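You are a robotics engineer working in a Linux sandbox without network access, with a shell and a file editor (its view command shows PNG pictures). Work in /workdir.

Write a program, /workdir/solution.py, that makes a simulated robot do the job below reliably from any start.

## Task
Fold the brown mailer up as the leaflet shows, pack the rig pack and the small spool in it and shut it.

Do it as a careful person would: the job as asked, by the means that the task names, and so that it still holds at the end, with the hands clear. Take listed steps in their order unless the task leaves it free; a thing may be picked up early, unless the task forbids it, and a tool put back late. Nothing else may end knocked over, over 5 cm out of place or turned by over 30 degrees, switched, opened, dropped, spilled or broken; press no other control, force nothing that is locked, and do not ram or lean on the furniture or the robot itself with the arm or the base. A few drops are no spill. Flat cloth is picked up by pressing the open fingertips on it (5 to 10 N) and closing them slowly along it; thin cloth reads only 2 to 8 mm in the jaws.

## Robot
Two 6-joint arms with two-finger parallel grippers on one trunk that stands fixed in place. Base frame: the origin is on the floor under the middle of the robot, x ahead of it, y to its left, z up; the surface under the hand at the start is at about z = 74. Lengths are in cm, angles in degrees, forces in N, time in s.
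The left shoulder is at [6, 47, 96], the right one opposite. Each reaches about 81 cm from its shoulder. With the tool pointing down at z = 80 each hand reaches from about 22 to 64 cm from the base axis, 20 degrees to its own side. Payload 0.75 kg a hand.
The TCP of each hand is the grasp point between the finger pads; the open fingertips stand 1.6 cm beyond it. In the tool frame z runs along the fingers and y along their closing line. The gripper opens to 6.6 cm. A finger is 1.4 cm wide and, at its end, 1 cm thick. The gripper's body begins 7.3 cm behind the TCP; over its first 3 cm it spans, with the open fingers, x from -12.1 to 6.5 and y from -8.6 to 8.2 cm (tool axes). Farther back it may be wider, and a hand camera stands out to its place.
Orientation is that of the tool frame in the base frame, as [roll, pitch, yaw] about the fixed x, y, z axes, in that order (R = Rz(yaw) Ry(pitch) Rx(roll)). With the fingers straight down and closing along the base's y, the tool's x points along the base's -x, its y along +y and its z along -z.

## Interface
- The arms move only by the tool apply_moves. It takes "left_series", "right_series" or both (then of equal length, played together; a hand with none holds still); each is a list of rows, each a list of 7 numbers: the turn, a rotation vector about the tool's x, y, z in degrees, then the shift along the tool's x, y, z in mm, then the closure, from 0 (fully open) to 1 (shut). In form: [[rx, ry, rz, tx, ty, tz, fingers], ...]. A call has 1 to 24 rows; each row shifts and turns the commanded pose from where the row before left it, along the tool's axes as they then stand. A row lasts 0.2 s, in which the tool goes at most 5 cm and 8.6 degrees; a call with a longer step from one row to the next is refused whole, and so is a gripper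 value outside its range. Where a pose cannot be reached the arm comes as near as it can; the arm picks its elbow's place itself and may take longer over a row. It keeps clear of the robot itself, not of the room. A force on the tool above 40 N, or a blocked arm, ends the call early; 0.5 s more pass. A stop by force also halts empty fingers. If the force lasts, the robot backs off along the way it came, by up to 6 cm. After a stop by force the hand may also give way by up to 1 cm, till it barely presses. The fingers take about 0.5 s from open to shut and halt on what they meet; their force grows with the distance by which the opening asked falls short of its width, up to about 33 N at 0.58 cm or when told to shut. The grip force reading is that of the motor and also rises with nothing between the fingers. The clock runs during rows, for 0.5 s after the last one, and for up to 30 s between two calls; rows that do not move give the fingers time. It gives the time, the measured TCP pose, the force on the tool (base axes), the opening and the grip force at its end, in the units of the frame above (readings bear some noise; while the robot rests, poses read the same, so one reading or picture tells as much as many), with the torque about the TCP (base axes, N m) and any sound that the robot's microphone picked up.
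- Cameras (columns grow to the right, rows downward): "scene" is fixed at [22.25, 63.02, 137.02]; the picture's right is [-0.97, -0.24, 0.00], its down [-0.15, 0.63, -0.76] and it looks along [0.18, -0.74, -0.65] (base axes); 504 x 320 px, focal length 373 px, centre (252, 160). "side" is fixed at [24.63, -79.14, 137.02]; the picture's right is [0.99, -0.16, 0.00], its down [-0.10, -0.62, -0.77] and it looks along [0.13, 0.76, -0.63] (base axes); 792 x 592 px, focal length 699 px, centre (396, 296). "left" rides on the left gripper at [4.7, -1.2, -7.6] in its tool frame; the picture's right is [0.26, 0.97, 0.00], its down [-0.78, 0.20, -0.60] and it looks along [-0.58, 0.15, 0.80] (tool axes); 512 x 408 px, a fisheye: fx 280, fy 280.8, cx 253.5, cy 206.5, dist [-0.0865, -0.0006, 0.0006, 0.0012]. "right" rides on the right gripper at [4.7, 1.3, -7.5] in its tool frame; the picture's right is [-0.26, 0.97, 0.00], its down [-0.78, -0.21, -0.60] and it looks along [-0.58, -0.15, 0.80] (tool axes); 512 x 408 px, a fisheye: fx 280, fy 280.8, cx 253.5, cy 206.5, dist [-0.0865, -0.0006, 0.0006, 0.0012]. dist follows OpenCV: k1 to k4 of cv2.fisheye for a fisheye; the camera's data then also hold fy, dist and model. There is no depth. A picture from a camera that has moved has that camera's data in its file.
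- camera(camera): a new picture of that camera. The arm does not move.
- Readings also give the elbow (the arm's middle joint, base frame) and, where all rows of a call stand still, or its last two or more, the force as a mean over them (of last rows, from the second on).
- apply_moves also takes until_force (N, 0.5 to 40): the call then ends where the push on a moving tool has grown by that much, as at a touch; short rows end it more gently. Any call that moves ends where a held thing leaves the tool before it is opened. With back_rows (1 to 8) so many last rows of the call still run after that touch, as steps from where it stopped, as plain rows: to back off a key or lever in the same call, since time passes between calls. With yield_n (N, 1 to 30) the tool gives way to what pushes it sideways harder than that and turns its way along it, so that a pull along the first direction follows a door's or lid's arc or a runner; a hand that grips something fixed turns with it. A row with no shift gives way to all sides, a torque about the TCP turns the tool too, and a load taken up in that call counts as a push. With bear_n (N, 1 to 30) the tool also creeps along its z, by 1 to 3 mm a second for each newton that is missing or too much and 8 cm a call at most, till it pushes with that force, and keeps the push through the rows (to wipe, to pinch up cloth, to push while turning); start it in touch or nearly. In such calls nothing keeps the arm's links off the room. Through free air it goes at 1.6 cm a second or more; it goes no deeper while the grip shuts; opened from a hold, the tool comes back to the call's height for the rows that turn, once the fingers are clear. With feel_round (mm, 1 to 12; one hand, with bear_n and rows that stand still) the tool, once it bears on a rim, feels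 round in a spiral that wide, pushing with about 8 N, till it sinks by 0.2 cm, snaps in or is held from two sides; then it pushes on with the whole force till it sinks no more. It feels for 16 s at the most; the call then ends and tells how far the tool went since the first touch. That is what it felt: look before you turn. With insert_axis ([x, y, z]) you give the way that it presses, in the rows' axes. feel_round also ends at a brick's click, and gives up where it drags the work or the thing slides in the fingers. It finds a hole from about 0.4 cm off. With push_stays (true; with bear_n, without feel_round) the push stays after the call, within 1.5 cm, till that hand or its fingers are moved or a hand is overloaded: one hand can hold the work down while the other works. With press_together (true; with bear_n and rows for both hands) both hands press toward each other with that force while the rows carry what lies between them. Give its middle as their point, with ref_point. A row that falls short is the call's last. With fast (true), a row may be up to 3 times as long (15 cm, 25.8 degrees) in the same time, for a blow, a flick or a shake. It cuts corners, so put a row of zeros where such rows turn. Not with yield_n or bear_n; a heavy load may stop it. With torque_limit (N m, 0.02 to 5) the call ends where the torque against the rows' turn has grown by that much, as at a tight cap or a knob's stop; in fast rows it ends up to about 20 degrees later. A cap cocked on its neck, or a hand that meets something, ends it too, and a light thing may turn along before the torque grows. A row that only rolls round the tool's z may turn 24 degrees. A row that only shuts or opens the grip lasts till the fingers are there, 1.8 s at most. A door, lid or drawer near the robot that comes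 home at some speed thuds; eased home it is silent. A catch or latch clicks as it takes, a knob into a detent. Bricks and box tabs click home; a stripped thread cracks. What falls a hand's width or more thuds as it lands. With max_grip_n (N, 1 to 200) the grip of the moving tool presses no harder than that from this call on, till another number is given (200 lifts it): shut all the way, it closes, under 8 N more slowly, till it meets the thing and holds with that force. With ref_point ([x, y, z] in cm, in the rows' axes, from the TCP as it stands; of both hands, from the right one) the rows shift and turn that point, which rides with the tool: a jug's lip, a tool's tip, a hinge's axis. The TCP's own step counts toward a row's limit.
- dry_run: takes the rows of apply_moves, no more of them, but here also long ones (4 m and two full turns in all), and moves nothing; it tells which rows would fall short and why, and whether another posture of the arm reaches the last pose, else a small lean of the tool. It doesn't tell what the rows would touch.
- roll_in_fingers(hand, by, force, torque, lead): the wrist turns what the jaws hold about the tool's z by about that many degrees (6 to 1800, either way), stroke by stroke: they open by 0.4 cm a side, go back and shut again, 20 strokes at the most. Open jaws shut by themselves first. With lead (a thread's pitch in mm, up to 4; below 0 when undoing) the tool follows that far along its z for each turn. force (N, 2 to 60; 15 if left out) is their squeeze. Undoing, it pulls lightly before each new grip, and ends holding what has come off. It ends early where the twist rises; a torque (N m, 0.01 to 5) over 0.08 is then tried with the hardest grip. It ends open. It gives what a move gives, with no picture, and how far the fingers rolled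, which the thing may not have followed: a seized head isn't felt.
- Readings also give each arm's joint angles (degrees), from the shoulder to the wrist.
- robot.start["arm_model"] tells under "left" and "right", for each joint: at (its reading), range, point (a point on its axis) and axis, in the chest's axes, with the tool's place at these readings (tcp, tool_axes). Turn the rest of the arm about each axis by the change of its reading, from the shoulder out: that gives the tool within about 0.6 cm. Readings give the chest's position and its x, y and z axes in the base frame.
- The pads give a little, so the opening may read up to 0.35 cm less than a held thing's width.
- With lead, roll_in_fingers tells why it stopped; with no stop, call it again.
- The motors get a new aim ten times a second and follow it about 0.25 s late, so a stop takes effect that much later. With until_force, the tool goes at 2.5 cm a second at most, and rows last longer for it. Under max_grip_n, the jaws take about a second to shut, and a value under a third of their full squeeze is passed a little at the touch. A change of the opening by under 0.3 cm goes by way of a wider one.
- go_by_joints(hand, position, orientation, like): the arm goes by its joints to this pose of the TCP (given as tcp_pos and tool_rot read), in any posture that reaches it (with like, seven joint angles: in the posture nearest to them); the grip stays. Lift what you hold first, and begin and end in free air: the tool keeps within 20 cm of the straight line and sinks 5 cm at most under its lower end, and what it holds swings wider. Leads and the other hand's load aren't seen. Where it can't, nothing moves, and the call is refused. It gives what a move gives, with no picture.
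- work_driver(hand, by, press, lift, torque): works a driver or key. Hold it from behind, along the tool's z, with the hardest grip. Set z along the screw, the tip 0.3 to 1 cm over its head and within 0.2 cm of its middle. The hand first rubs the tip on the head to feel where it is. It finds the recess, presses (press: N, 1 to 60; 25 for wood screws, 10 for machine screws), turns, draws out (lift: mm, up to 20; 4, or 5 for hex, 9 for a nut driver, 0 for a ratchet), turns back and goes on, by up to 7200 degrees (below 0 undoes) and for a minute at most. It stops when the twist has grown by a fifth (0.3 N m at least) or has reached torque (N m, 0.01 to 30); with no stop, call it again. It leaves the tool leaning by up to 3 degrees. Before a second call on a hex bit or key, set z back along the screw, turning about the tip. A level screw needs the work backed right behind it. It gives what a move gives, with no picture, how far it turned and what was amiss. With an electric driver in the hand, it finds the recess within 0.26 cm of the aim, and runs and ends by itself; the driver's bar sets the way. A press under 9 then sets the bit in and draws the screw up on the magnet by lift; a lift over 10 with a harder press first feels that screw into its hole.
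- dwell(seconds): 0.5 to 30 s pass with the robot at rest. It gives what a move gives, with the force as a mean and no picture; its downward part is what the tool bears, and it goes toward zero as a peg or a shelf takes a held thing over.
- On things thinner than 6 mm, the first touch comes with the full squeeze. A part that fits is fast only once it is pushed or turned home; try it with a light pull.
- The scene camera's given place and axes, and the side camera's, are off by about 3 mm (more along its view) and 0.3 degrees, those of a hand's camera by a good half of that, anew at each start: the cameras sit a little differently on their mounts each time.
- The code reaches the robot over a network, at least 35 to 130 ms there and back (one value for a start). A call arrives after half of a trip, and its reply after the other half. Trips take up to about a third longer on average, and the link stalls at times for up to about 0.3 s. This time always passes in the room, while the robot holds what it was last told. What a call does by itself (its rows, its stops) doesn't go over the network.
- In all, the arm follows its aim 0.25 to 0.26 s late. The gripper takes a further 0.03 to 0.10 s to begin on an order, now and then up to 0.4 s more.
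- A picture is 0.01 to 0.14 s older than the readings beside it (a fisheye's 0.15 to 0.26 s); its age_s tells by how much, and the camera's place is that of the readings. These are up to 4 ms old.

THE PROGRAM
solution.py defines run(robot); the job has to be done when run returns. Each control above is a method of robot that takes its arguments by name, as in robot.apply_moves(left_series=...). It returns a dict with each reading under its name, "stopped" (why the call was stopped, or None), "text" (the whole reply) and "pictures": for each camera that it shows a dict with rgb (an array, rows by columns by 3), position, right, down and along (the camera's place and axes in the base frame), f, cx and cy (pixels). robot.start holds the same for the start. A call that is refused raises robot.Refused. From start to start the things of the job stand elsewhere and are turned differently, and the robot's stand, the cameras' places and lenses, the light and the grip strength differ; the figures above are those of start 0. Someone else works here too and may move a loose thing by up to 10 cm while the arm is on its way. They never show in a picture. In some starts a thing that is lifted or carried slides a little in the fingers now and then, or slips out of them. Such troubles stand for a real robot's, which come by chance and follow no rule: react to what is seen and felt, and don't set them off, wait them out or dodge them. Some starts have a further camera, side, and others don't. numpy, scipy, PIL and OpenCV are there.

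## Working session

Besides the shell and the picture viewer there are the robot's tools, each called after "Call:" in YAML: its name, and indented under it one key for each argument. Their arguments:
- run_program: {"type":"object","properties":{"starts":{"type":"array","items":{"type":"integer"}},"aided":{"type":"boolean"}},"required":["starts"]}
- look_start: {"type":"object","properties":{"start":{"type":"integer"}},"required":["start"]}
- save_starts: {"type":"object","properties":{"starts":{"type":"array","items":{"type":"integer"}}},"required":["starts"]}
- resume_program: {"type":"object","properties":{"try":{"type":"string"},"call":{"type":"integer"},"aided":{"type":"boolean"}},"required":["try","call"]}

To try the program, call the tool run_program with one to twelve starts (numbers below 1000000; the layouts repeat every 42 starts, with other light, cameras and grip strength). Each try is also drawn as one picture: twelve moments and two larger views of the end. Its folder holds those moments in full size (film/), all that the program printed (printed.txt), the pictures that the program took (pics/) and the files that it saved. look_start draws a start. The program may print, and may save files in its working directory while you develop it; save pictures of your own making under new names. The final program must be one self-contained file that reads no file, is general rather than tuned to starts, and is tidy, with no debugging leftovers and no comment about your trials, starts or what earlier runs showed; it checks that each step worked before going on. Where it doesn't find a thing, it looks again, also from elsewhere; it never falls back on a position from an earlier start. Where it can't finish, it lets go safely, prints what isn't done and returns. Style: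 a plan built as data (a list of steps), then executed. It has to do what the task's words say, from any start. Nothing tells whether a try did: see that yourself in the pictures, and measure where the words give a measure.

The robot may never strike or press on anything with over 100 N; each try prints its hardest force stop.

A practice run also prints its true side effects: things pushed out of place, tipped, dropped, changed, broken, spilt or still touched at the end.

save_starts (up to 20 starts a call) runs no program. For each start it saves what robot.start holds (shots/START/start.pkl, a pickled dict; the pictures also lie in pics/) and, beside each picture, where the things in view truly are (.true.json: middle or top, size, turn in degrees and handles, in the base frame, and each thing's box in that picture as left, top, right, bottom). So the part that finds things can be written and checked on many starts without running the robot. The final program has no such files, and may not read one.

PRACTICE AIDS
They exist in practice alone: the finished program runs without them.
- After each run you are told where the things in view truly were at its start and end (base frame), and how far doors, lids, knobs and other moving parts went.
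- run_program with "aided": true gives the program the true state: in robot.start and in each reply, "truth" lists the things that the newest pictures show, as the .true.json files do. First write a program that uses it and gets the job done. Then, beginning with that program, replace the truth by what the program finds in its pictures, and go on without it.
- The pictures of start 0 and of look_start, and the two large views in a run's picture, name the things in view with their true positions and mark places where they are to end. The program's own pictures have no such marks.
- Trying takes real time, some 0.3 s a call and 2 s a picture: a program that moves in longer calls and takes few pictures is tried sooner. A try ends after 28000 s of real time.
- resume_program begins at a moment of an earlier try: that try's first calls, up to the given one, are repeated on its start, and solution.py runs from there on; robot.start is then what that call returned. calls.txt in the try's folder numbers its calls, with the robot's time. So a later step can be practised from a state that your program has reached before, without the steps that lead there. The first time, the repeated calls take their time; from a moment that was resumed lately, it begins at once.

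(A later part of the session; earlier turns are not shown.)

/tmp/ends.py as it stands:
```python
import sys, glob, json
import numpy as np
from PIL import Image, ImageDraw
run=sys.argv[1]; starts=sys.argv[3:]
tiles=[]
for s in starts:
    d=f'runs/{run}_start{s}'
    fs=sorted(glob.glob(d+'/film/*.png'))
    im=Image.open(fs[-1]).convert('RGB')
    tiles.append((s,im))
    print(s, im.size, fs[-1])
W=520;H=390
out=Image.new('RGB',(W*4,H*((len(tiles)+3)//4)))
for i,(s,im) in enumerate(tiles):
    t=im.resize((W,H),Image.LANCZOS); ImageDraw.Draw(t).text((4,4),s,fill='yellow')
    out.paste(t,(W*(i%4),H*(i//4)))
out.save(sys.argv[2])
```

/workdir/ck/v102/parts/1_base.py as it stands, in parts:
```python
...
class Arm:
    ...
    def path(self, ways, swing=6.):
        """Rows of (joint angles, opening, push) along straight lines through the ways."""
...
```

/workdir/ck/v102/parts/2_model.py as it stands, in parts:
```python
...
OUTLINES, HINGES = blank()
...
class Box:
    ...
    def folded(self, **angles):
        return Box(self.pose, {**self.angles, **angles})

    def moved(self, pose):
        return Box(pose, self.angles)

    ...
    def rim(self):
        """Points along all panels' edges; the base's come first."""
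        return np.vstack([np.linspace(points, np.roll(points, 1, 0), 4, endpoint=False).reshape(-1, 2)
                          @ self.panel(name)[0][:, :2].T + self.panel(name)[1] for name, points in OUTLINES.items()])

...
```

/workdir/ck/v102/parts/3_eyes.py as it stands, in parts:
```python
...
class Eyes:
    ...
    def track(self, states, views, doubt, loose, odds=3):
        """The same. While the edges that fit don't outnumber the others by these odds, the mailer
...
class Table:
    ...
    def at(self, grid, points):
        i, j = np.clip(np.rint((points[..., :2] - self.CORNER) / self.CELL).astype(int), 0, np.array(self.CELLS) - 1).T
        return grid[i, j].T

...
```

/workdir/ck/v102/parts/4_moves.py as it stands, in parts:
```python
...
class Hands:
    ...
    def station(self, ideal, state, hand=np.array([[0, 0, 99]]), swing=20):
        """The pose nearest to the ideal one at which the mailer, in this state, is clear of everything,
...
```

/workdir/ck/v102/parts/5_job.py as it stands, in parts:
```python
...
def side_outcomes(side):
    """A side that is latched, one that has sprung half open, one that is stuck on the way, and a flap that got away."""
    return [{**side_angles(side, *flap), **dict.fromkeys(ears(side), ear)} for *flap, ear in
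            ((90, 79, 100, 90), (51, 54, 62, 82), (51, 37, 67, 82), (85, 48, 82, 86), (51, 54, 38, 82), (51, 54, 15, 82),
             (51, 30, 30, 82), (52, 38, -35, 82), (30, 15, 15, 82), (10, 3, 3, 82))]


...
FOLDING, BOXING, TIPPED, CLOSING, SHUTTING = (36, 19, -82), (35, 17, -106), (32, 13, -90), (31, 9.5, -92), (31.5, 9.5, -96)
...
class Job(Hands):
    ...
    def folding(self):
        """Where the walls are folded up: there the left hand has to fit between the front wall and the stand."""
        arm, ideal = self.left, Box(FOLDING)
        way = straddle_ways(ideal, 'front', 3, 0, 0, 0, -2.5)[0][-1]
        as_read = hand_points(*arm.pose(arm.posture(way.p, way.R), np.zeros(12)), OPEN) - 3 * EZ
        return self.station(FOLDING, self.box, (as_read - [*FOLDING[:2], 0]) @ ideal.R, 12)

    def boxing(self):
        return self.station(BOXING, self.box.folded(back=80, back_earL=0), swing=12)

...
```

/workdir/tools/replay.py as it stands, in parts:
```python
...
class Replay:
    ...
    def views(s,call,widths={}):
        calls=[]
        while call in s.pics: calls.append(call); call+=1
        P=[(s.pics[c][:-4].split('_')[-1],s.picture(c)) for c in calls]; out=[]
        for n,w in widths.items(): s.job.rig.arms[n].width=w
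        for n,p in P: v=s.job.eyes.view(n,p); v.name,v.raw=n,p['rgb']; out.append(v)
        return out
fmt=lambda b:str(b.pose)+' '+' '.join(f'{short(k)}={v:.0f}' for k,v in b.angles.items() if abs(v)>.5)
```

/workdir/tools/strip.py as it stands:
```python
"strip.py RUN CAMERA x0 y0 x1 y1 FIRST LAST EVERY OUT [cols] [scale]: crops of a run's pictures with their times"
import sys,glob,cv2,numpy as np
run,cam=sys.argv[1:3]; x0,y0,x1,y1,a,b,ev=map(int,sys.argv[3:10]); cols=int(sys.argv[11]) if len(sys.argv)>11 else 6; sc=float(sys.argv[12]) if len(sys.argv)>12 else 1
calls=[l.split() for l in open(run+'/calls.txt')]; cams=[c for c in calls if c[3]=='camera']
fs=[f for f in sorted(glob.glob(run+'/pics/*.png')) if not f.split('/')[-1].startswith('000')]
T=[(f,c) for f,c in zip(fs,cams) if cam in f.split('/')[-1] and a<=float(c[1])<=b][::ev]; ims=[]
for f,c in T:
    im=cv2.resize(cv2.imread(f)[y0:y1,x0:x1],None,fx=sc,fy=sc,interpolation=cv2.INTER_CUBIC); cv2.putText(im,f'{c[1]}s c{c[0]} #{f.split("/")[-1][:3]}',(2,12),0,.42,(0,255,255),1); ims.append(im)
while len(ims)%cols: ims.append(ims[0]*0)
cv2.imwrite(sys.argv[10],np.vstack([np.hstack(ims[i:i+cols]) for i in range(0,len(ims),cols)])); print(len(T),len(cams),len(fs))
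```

```bash
cd /workdir; python /tmp/ends.py 103 view/e103.png 152 153 154 155 156 157 158 159 160 161 162 163 >/dev/null; awk '$2>=148 && $2<=182' runs/103_start159/calls.txt; sed -n 205,358p parts/1_base.py
```

```text
103 148.3 s apply_moves
104 150.5 s apply_moves
105 150.6 s camera
106 150.7 s camera
107 150.9 s camera
108 157.1 s apply_moves
109 157.1 s camera
110 157.2 s camera
111 157.4 s camera
112 159.2 s apply_moves
113 160.2 s apply_moves
114 161.8 s apply_moves
115 163.0 s apply_moves
116 163.1 s camera
117 163.2 s camera
118 163.3 s camera
119 165.3 s apply_moves
120 166.1 s go_by_joints
121 167.1 s apply_moves
122 167.2 s camera
123 167.2 s camera
124 167.4 s camera
125 169.3 s apply_moves
126 170.8 s apply_moves
127 172.0 s apply_moves
128 172.1 s camera
129 172.2 s camera
130 172.4 s camera
131 174.2 s apply_moves
132 175.0 s go_by_joints
133 176.0 s apply_moves
134 176.1 s camera
135 176.2 s camera
136 176.3 s camera
137 178.1 s apply_moves
138 179.7 s apply_moves
139 180.9 s apply_moves
140 180.9 s camera
141 181.1 s camera
142 181.2 s camera
            return q
        wrist[2] = min(wrist[2] + rise, 34)
        wrist[:2] *= min(1, np.sqrt(57**2 - wrist[2]**2) / length(wrist[:2]))
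        return np.r_[joints_for(self.name, wrist + points[0] + HAND * R[:, 2], R)[:3], q[3:]]

    def filled(self, ways):
        last = Way(*self.pose(self.want), self.gap, self.push)
        for way in ways:
            kept = {key: getattr(last, key) for key in ('p', 'R', 'gap', 'push') if getattr(way, key) is None}
            last = replace(way, **kept)
            yield last

    def path(self, ways, swing=6.):
        """Rows of (joint angles, opening, push) along straight lines through the ways."""
        (p, R), q, push, rows = self.pose(self.want), self.want, self.push, []
        for way in self.filled(ways):
            vector = turn_of(R.T @ way.R)
            n = int(np.ceil(max(way.rows, length(way.p - p) / way.step, length(vector) / swing) - 1e-6))
            for part in np.arange(1, n + 1) / n:
                q = self.posture(p + (way.p - p) * part, R @ turn(vector * part), q)
                if q is None or (q < LOWEST + 1).any() or (q > HIGHEST - 1).any():
                    raise Stuck(f'the {self.name} arm does not reach')
                rows.append((q, way.gap, push + (way.push - push) * part))
            p, R, push = way.p, way.R, way.push
        return rows

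    def commands(self, path):
        """Joint commands that make up for the soft joints' sag and friction and give the push."""
        at, way, out = self.q, self.last_way, []
        for q, _, push in path:
            moves = abs(q - at) > .08
            way, at = np.where(moves, np.sign(q - at), way), np.where(moves, q, at)
            axes, points, R = chain(self.name, q)
            torque = lambda place, force: (axes * np.cross(place - points, force)).sum(1) / 100
            masses = [(1, .79, points[1] + .69 * (points[2] - points[1])),
                      (2, .74, points[2] + .62 * (points[3] - points[2])), (5, .75, points[3] + R @ [-.5, 0, 8.5])]
            weight = sum(torque(place, -9.81 * kg * EZ) * (np.arange(6) <= link) for link, kg, place in masses)
            sag = np.array([0, .15, .35, 0, 0, 0]) + weight * [0, .17, 0, .7, .5, 0]
            friction = np.array([.17, .55 + .08 * abs(weight[1]), .45, .22, .22, .22])
            lead = way * max(0, 1 - length(push) / 8)
            lag = sag - lead * friction + self.extra_lag[0] * (1 + lead) / 2 + self.extra_lag[1] * (1 - lead) / 2
            out.append((q - lag + torque(points[3] + HAND * R[:, 2], push) / STIFFNESS, way))
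        return out

    def learn(self, before):
        """After a move through free air: note how far each joint stayed behind."""
        miss = self.q - self.want
        for j in np.flatnonzero(((self.want - before) * self.last_way > .4) & (abs(miss) < 2)):
            side = int(self.last_way[j] < 0)
            self.samples[side, j] += 1
            self.extra_lag[side, j] += miss[j] * max(.25, 1 / self.samples[side, j])


class Rig:
    """Turns paths into calls of the robot."""

    def __init__(self, robot):
        self.robot = robot
        self.arms = {name: Arm(name, robot.start) for name in SHOULDER}
        self.clicks, self.time = 0, robot.start['time']

    def listen(self, reply):
        self.time = reply.get('time', self.time)
        self.clicks += len(re.findall('heard.*click', reply['text']))
        return reply

    def take(self, reply):
        for arm in self.arms.values():
            arm.read(reply)
        return self.listen(reply)

    def picture(self, camera):
        return self.listen(self.robot.camera(camera=camera))['pictures'][camera]

    def wait(self, seconds):
        self.take(self.robot.dwell(seconds=seconds))

    def jump(self, arm, q, slips=0):
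        """Go by the joints; this also makes the commanded pose known again after a stop.
        So many times card may slide between the fingers on the way."""
        p, R = tool_pose(arm.name, q)
        angles = Rotation.from_matrix(R).as_euler('xyz', degrees=True)
        reply = self.take(self.robot.go_by_joints(hand=arm.name, position=p.tolist(), orientation=angles.tolist(),
                                                  like=np.insert(q, 2, 0).tolist()))
        arm.aim, arm.want, arm.last_way, arm.push, arm.adrift = (p, R), q, np.zeros(6), NOTHING, False
        if slips and 'left the tool' in (reply['stopped'] or ''):
            self.jump(arm, q, slips - 1)
        elif reply['stopped'] or abs(arm.q - q).max() > 12:
            self.give_up(reply['stopped'] or 'the arm took another posture')

    def give_up(self, why):
        for arm in self.arms.values():
            arm.aim, arm.want, arm.push, arm.adrift = arm.read_pose, arm.q, NOTHING, True
        raise Stuck(why)

    def play(self, paths, squeeze=200, free=False, sliding=False):
        """Play the arms' paths together. With sliding, card may slip from between the fingers."""
        count = max(map(len, paths.values()))
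        paths = {arm: path + path[-1:] * (count - len(path)) for arm, path in paths.items()}
        commands = {arm: arm.commands(path) for arm, path in paths.items()}
        rows, marks = self.rows(paths, commands)
        for first in range(0, len(marks), ROWS):
            series = {arm.name + '_series': rows[arm][first:first + ROWS] for arm in paths}
            limit = {'max_grip_n': squeeze} if any(arm.squeeze != squeeze for arm in paths) else {}
            reply = self.take(self.robot.apply_moves(**series, **limit))
            stopped = reply['stopped'] or ('out of reach' in reply['text'] and 'a row fell short')
            row = re.search(r'row (\d+)', reply['text']) if stopped else None
            i, aims = marks[min(first + (int(row[1]) if row else ROWS), len(marks)) - 1]
            slid = stopped and sliding and 'left the tool' in stopped
            for arm, path in paths.items():
                arm.squeeze = squeeze
                if slid:
                    self.jump(arm, commands[arm][i][0], 3)
                else:
                    arm.aim = aims[arm]
                (arm.want, arm.gap, arm.push), arm.last_way = path[i], commands[arm][i][1]
            if slid:
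                eased = {arm: [(arm.want, arm.gap + .3, arm.push)] + path[i + 1:] for arm, path in paths.items()}
                return self.play(eased, squeeze, free, sliding)
            if stopped:
                self.give_up(stopped)
        for arm, path in paths.items() if free else ():
            arm.adrift |= length(arm.pose(arm.q)[0] - arm.pose(arm.want)[0]) > 1.3
            if count > 4 and not arm.adrift:
                arm.learn(path[-4][0])

    @staticmethod
    def rows(paths, commands):
        """The robot's rows, and for each the index in the paths and the commanded poses after it."""
        rows, marks, aims = {arm: [] for arm in paths}, [], {arm: arm.aim for arm in paths}
        for i in range(len(next(iter(paths.values())))):
            goals = {arm: tool_pose(arm.name, commands[arm][i][0]) for arm in paths}
            size = max(max(length(p - aims[arm][0]) / 4.9, length(turn_of(aims[arm][1].T @ R)) / 8.5)
                       for arm, (p, R) in goals.items())
            for left in range(int(size) + 1, 0, -1):
                for arm, (p, R) in list(aims.items()):
                    vector, shift = turn_of(R.T @ goals[arm][1]) / left, (goals[arm][0] - p) / left
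                    closure = np.clip(1 - paths[arm][i][1] / OPEN, 0, 1)
                    rows[arm].append(np.r_[vector, R.T @ shift * 10, closure].tolist())
                    aims[arm] = p + shift, R @ turn(vector)
                marks.append((i, dict(aims)))
        return rows, marks

    def go(self, arm, *ways, **how):
        self.play({arm: arm.path(ways)}, **how)

    def bear(self, arm, force):
        """Add what the joints' friction took from a downward push. Gives the push that is now asked."""
        missing = min(force - arm.force[2], 11)
        if missing > 1:
            self.go(arm, Way(push=arm.push - missing * EZ, rows=2))
        return -arm.push[2]
```

View /workdir/view/e103.png

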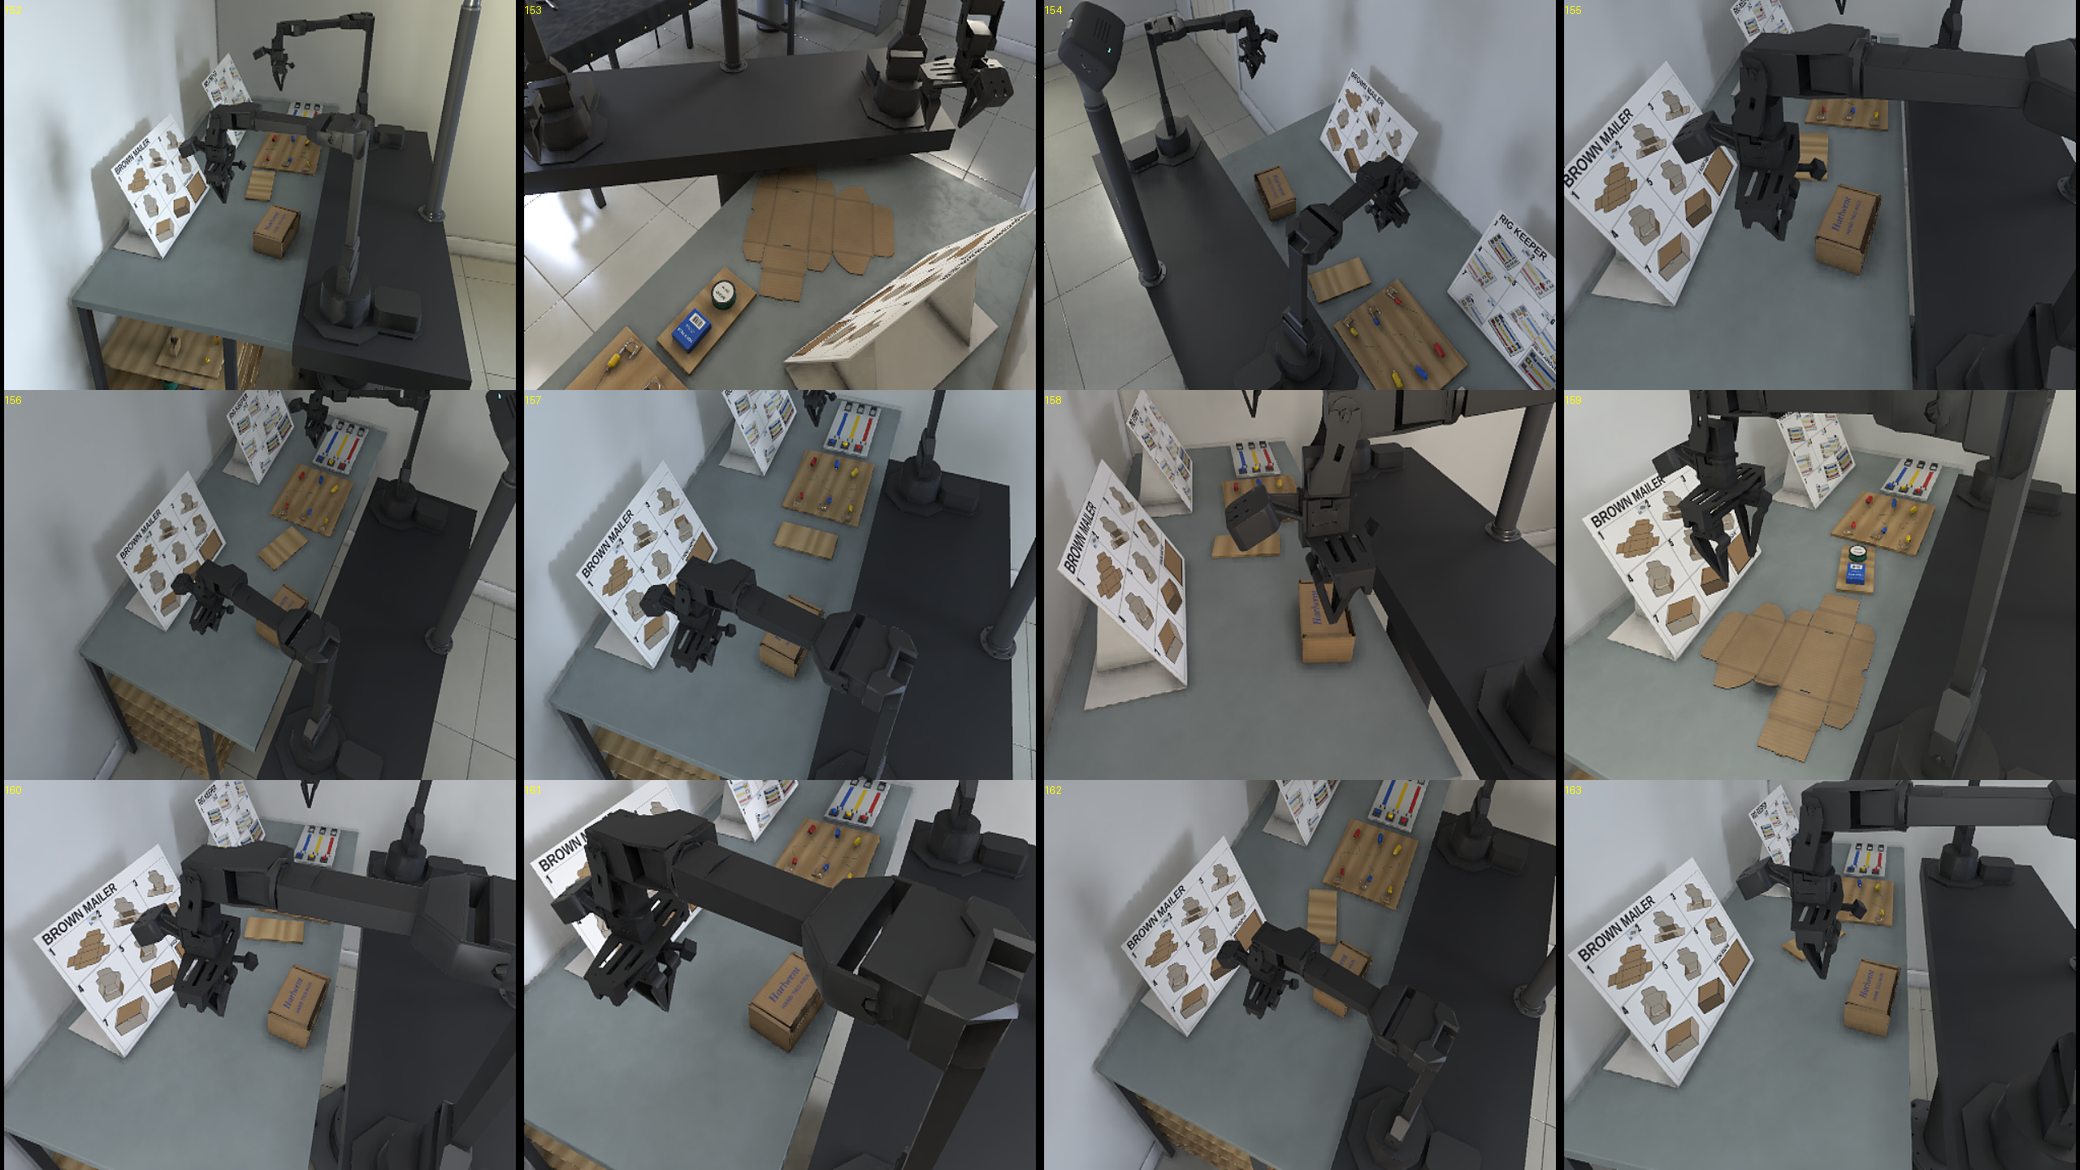

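Call:
save_starts:
  starts: [153,157,159,162]

```text
shots/153: start.pkl, pics/000_scene.true.json, pics/000_right.true.json, pics/000_left.true.json, pics/000_side.true.json
shots/157: start.pkl, pics/000_scene.true.json, pics/000_right.true.json, pics/000_left.true.json, pics/000_side.true.json
shots/159: start.pkl, pics/000_scene.true.json, pics/000_right.true.json, pics/000_left.true.json, pics/000_side.true.json
shots/162: start.pkl, pics/000_scene.true.json, pics/000_right.true.json, pics/000_left.true.json, pics/000_side.true.json
```

```bash
cd /workdir; export OMP_NUM_THREADS=1; grep -n "def off_stand" -B3 -A10 parts/*.py; grep -n "^class Table" -A75 parts/3_eyes.py
cat > /tmp/r153.py <<'E'
import sys; sys.path[:0]=['/workdir','/workdir/tools']
from replay import *
import time, cv2
np.set_printoptions(precision=1,suppress=True,linewidth=200)
s=sys.argv[1]; run=f'103_start{s}'; r=Replay(run); j=r.job; e=j.eyes
print('start',j.box.pose,'folding',j.folding(),'boxing',j.boxing(),'closing',j.station(CLOSING,j.box.folded(front=90,back=90,lid=-46,**side_outcomes('L')[0],**side_outcomes('R')[0])),flush=True)
C=[l.split() for l in open(f'runs/{run}/calls.txt')]
firsts=[int(c[0]) for a,c in zip(C,C[1:]) if c[3]=='camera' and a[3]!='camera' and 73<float(c[1])<float(sys.argv[2])]
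t=j.table; G=np.array([[x,y,74.] for x in np.arange(75,5,-.2) for y in np.arange(60,-30,-.2)])
def img(f): return t.at(f,G).reshape(350,450)
im=np.zeros((350,450,3),np.uint8)
F=[k for k,v in vars(t).items() if isinstance(v,np.ndarray) and v.ndim==2]; print(F)
for c,k in enumerate(F[:3]): im[...,c]=np.clip(img(getattr(t,k))*60,0,255)
im=cv2.resize(im,None,fx=2,fy=2)
def dr(b,col):
    for p in b.rim(): cv2.circle(im,(int((60-p[1])*10),int((75-p[0])*10)),2,col,-1)
dr(j.box,(0,0,255)); dr(j.box.moved(j.folding()),(0,0,0)); cv2.imwrite(f'view/t{s}.png',im)
b=j.box
for call in firsts[:9]:
    V=r.views(call,dict(left=6.6,right=6.6))
    if s=='159' and call>75: b=b.folded(back_earL=44)
    f=e.track([b],V,{'x':2,'y':2,'yaw':6,'back_earL':5},list(HINGES),6); b=f.box
    print(s,call,fmt(b),f.right,f.wrong,flush=True)
E
(timeout 70 python /tmp/r153.py 159 0 > /tmp/o159.txt 2>&1 &) ; timeout 70 python /tmp/r153.py 153 130; cat /tmp/o159.txt
```

```text
parts/2_model.py-160-    return np.linspace(points[3], points[2], 14) + arm.errors[6:9]
parts/2_model.py-161-
parts/2_model.py-162-
parts/2_model.py:163:def off_stand(points):
parts/2_model.py-164-    """How far the points keep from the robot's own stand."""
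parts/2_model.py-165-    return np.maximum(points[:, 0] - 18, points[:, 2] - 83.7).min()
parts/2_model.py-166-
parts/2_model.py-167-
parts/2_model.py-168-def lowest(R, gap=0):
parts/2_model.py-169-    """How far the fingertips' lowest corner lies under their middle."""
parts/2_model.py-170-    return .67 * abs(R[2, 0]) + (.8 + gap / 2) * abs(R[2, 1])
parts/2_model.py-171-
parts/2_model.py-172-
parts/2_model.py-173-def touching(box, name, at, R, off=0, fingers=SHUT_FINGERS):
412:class Table:
413-    """What stands on the table: the boards, which are low and lie to the right, and the leaflet, which leans away."""
414-    CORNER, CELL, CELLS = np.array([10., -50]), .5, (160, 220)
415-
416-    def __init__(self, views, blank):
417-        cells = np.moveaxis(np.indices(self.CELLS), 0, -1) * self.CELL + self.CORNER
418-        points = np.dstack([cells, np.full(self.CELLS, TABLE)])
419-        bare, wood = np.zeros(self.CELLS), np.zeros(self.CELLS)
420-        for view in views:
421-            eye = view.place.position
422-            past_stand = eye[0] + (cells[..., 0] - eye[0]) * (eye[2] - 84) / (eye[2] - TABLE) > 19
423-            steep = -unit(points - eye)[..., 2]
424-            weight = (view.coarse_at(view.hidden.astype(np.float32), points, 1) < .1) * past_stand * steep**2 * (steep > .3)
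425-            pixels = view.pixels(points).astype(np.float32)
426-            brown, light = (cv2.remap(image, pixels, None, cv2.INTER_LINEAR) for image in (view.brown, view.light))
427-            plain = (abs(brown) < .035) & (abs(light + .08) < .37)
428-            bare += weight * np.where(plain, 1.5, -1. * (light > -.45))
429-            wood += weight * np.where(brown > .07, 1, -1. * (light > -.45))
430-        under = beyond(((points.reshape(-1, 3) - blank.origin) @ blank.R)[None]).min(0).reshape(self.CELLS) < 1.2
431-        free = self.opened(~self.opened(~(bare > 0) & ~under, 1.5), 2.5)
432-        boards = np.zeros(self.CELLS, np.uint8)
433-        labels, count = ndimage.label(self.opened((wood > 0) & ~under, 1))
434-        for piece in (labels == i + 1 for i in range(count)):
435-            hull = cv2.fillConvexPoly(np.zeros_like(boards), cv2.convexHull(cv2.findNonZero(piece.astype(np.uint8))), 1)
436-            beside = (cells[piece].mean(0) < [65, blank.pose[1]]).all()
437-            if piece.sum() > 60 and beside and free[abs(self.away(hull) - 2.5) < 1].mean() > .3:
438-                boards |= hull
439-        ahead = cells - blank.pose[:2]
440-        leaflet = ~free & (self.away(boards) > 1) & (ahead[..., 0] > np.maximum(12, .8 * abs(ahead[..., 1])))
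441-        self.to_board, self.to_leaflet = self.away(boards), self.away(self.opened(leaflet, 5))
442-        self.to_edge = self.away(~free & (self.to_board > 2))
443-
444-    def away(self, mask):
445-        return ndimage.distance_transform_edt(mask == 0) * self.CELL if mask.any() else np.full(self.CELLS, 99.)
446-
447-    def opened(self, mask, width):
448-        return self.away(self.away(~mask) > width / 2) <= width / 2
449-
450-    def at(self, grid, points):
451-        i, j = np.clip(np.rint((points[..., :2] - self.CORNER) / self.CELL).astype(int), 0, np.array(self.CELLS) - 1).T
452-        return grid[i, j].T
453-
454-    def room(self, points, boards=2.7):
455-        """The least distance from the points to the leaflet and to what lies on the boards."""
456-        height = points[:, 2] - TABLE
457-        return min((self.at(self.to_leaflet, points) + .25 * height - .5).min(),
458-                   np.maximum(self.at(self.to_board, points) - .5, height - boards).min())
459-
460-    def room_to_lie(self, rim):
461-        """The same for the mailer, whose base also has to stay on the table."""
462-        return min(self.room(rim), off_stand(rim), self.at(self.to_edge, rim[:16]).min())
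463-
464-
465-THICK, BOARD = 1.7, .9
466-AROUND = np.array([heading(azimuth) for azimuth in range(0, 360, 15)])
467-
468-
469-@dataclass
470-class Item:
471-    """A thing to pack. It is told by a patch: the pack's blue body, the spool's white label."""
472-    name: str
473-    width: float
474-    round: bool
475-    play: float     # how far the patch's outline may stray
476-    slot: float     # its place along the mailer
477-
478-    def corners(self, place):
479-        patch = 2.25 * AROUND + THICK / 2 * EZ if self.round else list(product((-2.5, 2.5), (-3.25, 3.25), (-.85, .85)))
480-        return patch @ turn(EZ * place[3]).T + place[:3]
481-
482-    def patches(self, view):
483-        masks = [(view.light > level) & (abs(view.brown) < .07) for level in (-.5, -.15, .2)] if self.round else [view.brown < -.13]
484-        for mask in masks:
485-            for contour in cv2.findContours(mask.astype(np.uint8), cv2.RETR_LIST, cv2.CHAIN_APPROX_NONE)[0]:
486-                if 25 < len(contour) < 900 and cv2.contourArea(contour, True) < 0:
487-                    yield view.camera.rays_at(contour[:, 0].astype(float)) @ view.place.axes.T
start [ 29.   11.9 -13.5] folding [ 36.  19. -82.] boxing [  35.   17. -106.] closing [ 31.    9.5 -92. ]
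['to_board', 'to_leaflet', 'to_edge']
153 34 [ 29.1  11.9 -13.4] front=1 beL=1 feL=-1 oL=-2 tL=42 wR=1 356.0 74.0
153 40 [ 29.6  12.  -14.3] front=1 beL=1 feL=-1 oL=-2 tL=42 wR=1 372.0 49.0
153 44 [ 29.6  12.  -14.3] front=1 beL=1 feL=-1 oL=-2 tL=42 wR=1 363.0 69.0
153 50 [ 30.1  11.9 -15.1] front=1 beL=1 feL=-1 oL=-2 tL=42 wR=1 380.0 44.0
153 54 [ 30.1  11.9 -15.1] feL=-1 oL=-1 tL=68 wR=1 371.0 49.0
153 60 [ 30.3  11.9 -15.6] beL=1 feL=-1 oL=-1 tL=68 wR=1 380.0 40.0
153 64 [ 30.3  11.8 -15.6] feL=-1 oL=-1 tL=68 wR=1 373.0 41.0
153 70 [ 30.4  11.8 -15.8] beL=1 feL=-1 oL=-1 tL=68 wR=1 2710.0 208.0
153 92 [ 30.4  11.8 -15.8] beL=1 feL=-1 oL=-1 tL=68 wR=1 373.0 46.0
start [  34.3   24.2 -122.6] folding [ 35.  24. -82.] boxing [  34.   20. -118.] closing [ 30.   11.5 -88. ]
['to_board', 'to_leaflet', 'to_edge']
```

```bash
cd /workdir; python -c "
import cv2,numpy as np
cv2.imwrite('view/a.png',np.hstack([cv2.imread('view/t153.png'),cv2.imread('view/t159.png')]))"
```

```text
(no output)
```

View /workdir/view/a.png

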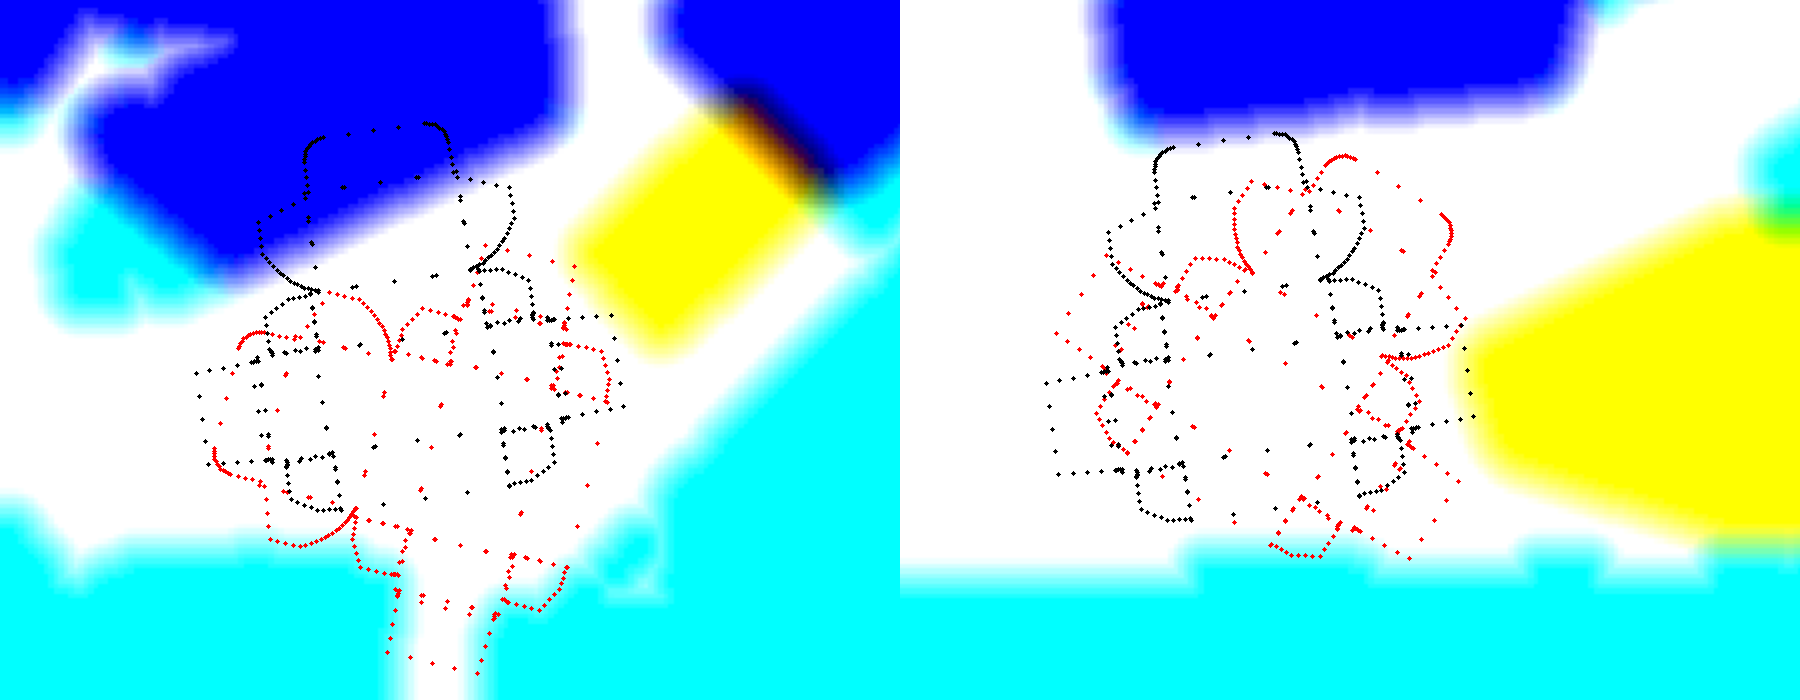

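```bash
cd /workdir; grep -n -i "tab" parts/2_model.py | head; sed -n 1,60p parts/2_model.py | cut -c1-170; grep -n "def behind" -A14 parts/2_model.py; grep -n "FINGER" parts/2_model.py | head
python tools/strip.py runs/103_start157 right 0 0 512 408 430 660 1 view/a.png 4 .9; python tools/strip.py runs/103_start162 right 0 0 512 408 430 790 1 view/b.png 4 .9; python -c "
import cv2,numpy as np
cv2.imwrite('view/a.png',np.vstack([cv2.imread('view/a.png'),cv2.imread('view/b.png')]))"
```

```text
64:        self.origin = np.array([*self.pose[:2], TABLE + self['lift'] + 8.98 * abs(sind(tip)) + 5.3 * abs(sind(rock))])
# ---------------------------------------------------------------- shapes

SIDE = {'L': -1, 'R': 1}
CARD = .3
LEVEL = dict(lift=0., tip=0., rock=0.)


def mirrored(points):
    return [(-x, y) for x, y in points[::-1]]


def blank():
    """The outline of each panel in the flat blank, and the hinges as (parent, point, way out)."""
    halves = {'base': [(8.83, -5.15), (8.83, 5.15)], 'front': [(8.5, -10.95), (8.5, -5.15)],
              'back': [(8.5, 5.15), (8.5, 10.95)], 'lid': [(7.68, 10.95), (7.68, 20.96)],
              'tuck': [(7.3, 20.96), (7.3, 24), (7, 25.1), (6.2, 25.9), (5.1, 26.2)]}
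    outlines = {name: half + mirrored(half) for name, half in halves.items()}
    hinges = {'front': ('base', (0, -5.15), (0, -1)), 'back': ('base', (0, 5.15), (0, 1)),
              'lid': ('back', (0, 10.95), (0, 1)), 'tuck': ('lid', (0, 20.96), (0, 1))}
    ear = [(8.5, 5.5), (13.1, 5.5), (13.3, 6), (13.3, 9.2), (10.8, 10.65), (8.5, 10.8)]
    paired = {'back_ear': ('back', ear), 'front_ear': ('front', [(x, -y) for x, y in ear[::-1]]),
              'outer': ('base', [(8.83, -5.3), (14.62, -5.3), (14.62, 5.3), (8.83, 5.3)]),
              'top': ('outer{}', [(14.62, -4.95), (15.31, -4.95), (15.31, 4.95), (14.62, 4.95)]),
              'inner': ('top{}', [(15.31, -4.92), (20.95, -4.6), (20.95, 4.6), (15.31, 4.92)]),
              'wing': ('lid', [(7.68, 11.1), (9, 11.55), (10.3, 12.4), (11.5, 13.7), (12.7, 15.5), (12.7, 18.65),
                               (7.68, 20.4)])}
    for (name, (parent, points)), (side, sign) in product(paired.items(), SIDE.items()):
        outlines[name + side] = points if sign > 0 else mirrored(points)
        hinges[name + side] = parent.format(side), (sign * points[0][0], 0), (sign, 0)
    return {name: np.array(points, float) for name, points in outlines.items()}, hinges


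OUTLINES, HINGES = blank()
PANELS = list(OUTLINES)


def borders():
    """For each panel the lines (nx, ny, -d) that bound it."""
    lines = np.zeros((len(PANELS), 10, 3), np.float32)
    for row, points in zip(lines, OUTLINES.values()):
        out = unit(np.roll(points, -1, 0) - points)[:, ::-1] * [1, -1]
        row[:] = np.resize(np.c_[out, -(out * points).sum(1)], row.shape)
    return lines


BORDERS = borders()


def beyond(flat, panels=slice(None)):
    """How far points (panel, point, xy) lie outside their panels' outlines."""
    lines = BORDERS[panels]
    return (lines[..., :2] @ np.swapaxes(flat[..., :2], -1, -2) + lines[..., 2:]).max(-2)


class Box:
    """The mailer: its pose (x, y, yaw) and its hinge angles. Three more entries tell how it is
    held: lift, tip (raises the right end) and rock (raises the front)."""

    def __init__(self, pose, angles=()):
        self.pose = np.array(pose, float)
180:def behind(edge, inward, up, slope, depth, R, gap=0, off=0):
181-    """The place from which the leading fingertip touches a sloping plane from behind,
182-    at some depth under an edge that lies in that plane."""
183-    normal, along = inward * sind(slope) + up * cosd(slope), cross(inward, up)
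184-    across = R[:, 1] * np.sign(R[:, 1] @ inward + 1e-9)
185-    corners = [across * y + R[:, 0] * x for y in (gap / 2 + .85, gap / 2 if gap else -.85) for x in (-.67, .67)]
186-    corner = max(corners, key=lambda c: c @ normal)
187-    return edge - depth * (up * sind(slope) - inward * cosd(slope)) - off * normal - corner + (corner @ along) * along
188-
189-
147:FINGER = np.vstack([skin((-.67, .67, 0, .85, 0), (-2.4, 2.4, 0, 2.2, -6.3), .9),
149:SHUT_FINGERS = np.vstack([FINGER, FINGER * [1, -1, 1]])
154:    finger = FINGER[FINGER[:, 2] < -without] + [0, gap / 2, 0]
173:def touching(box, name, at, R, off=0, fingers=SHUT_FINGERS):
9 276 276
12 284 284
```

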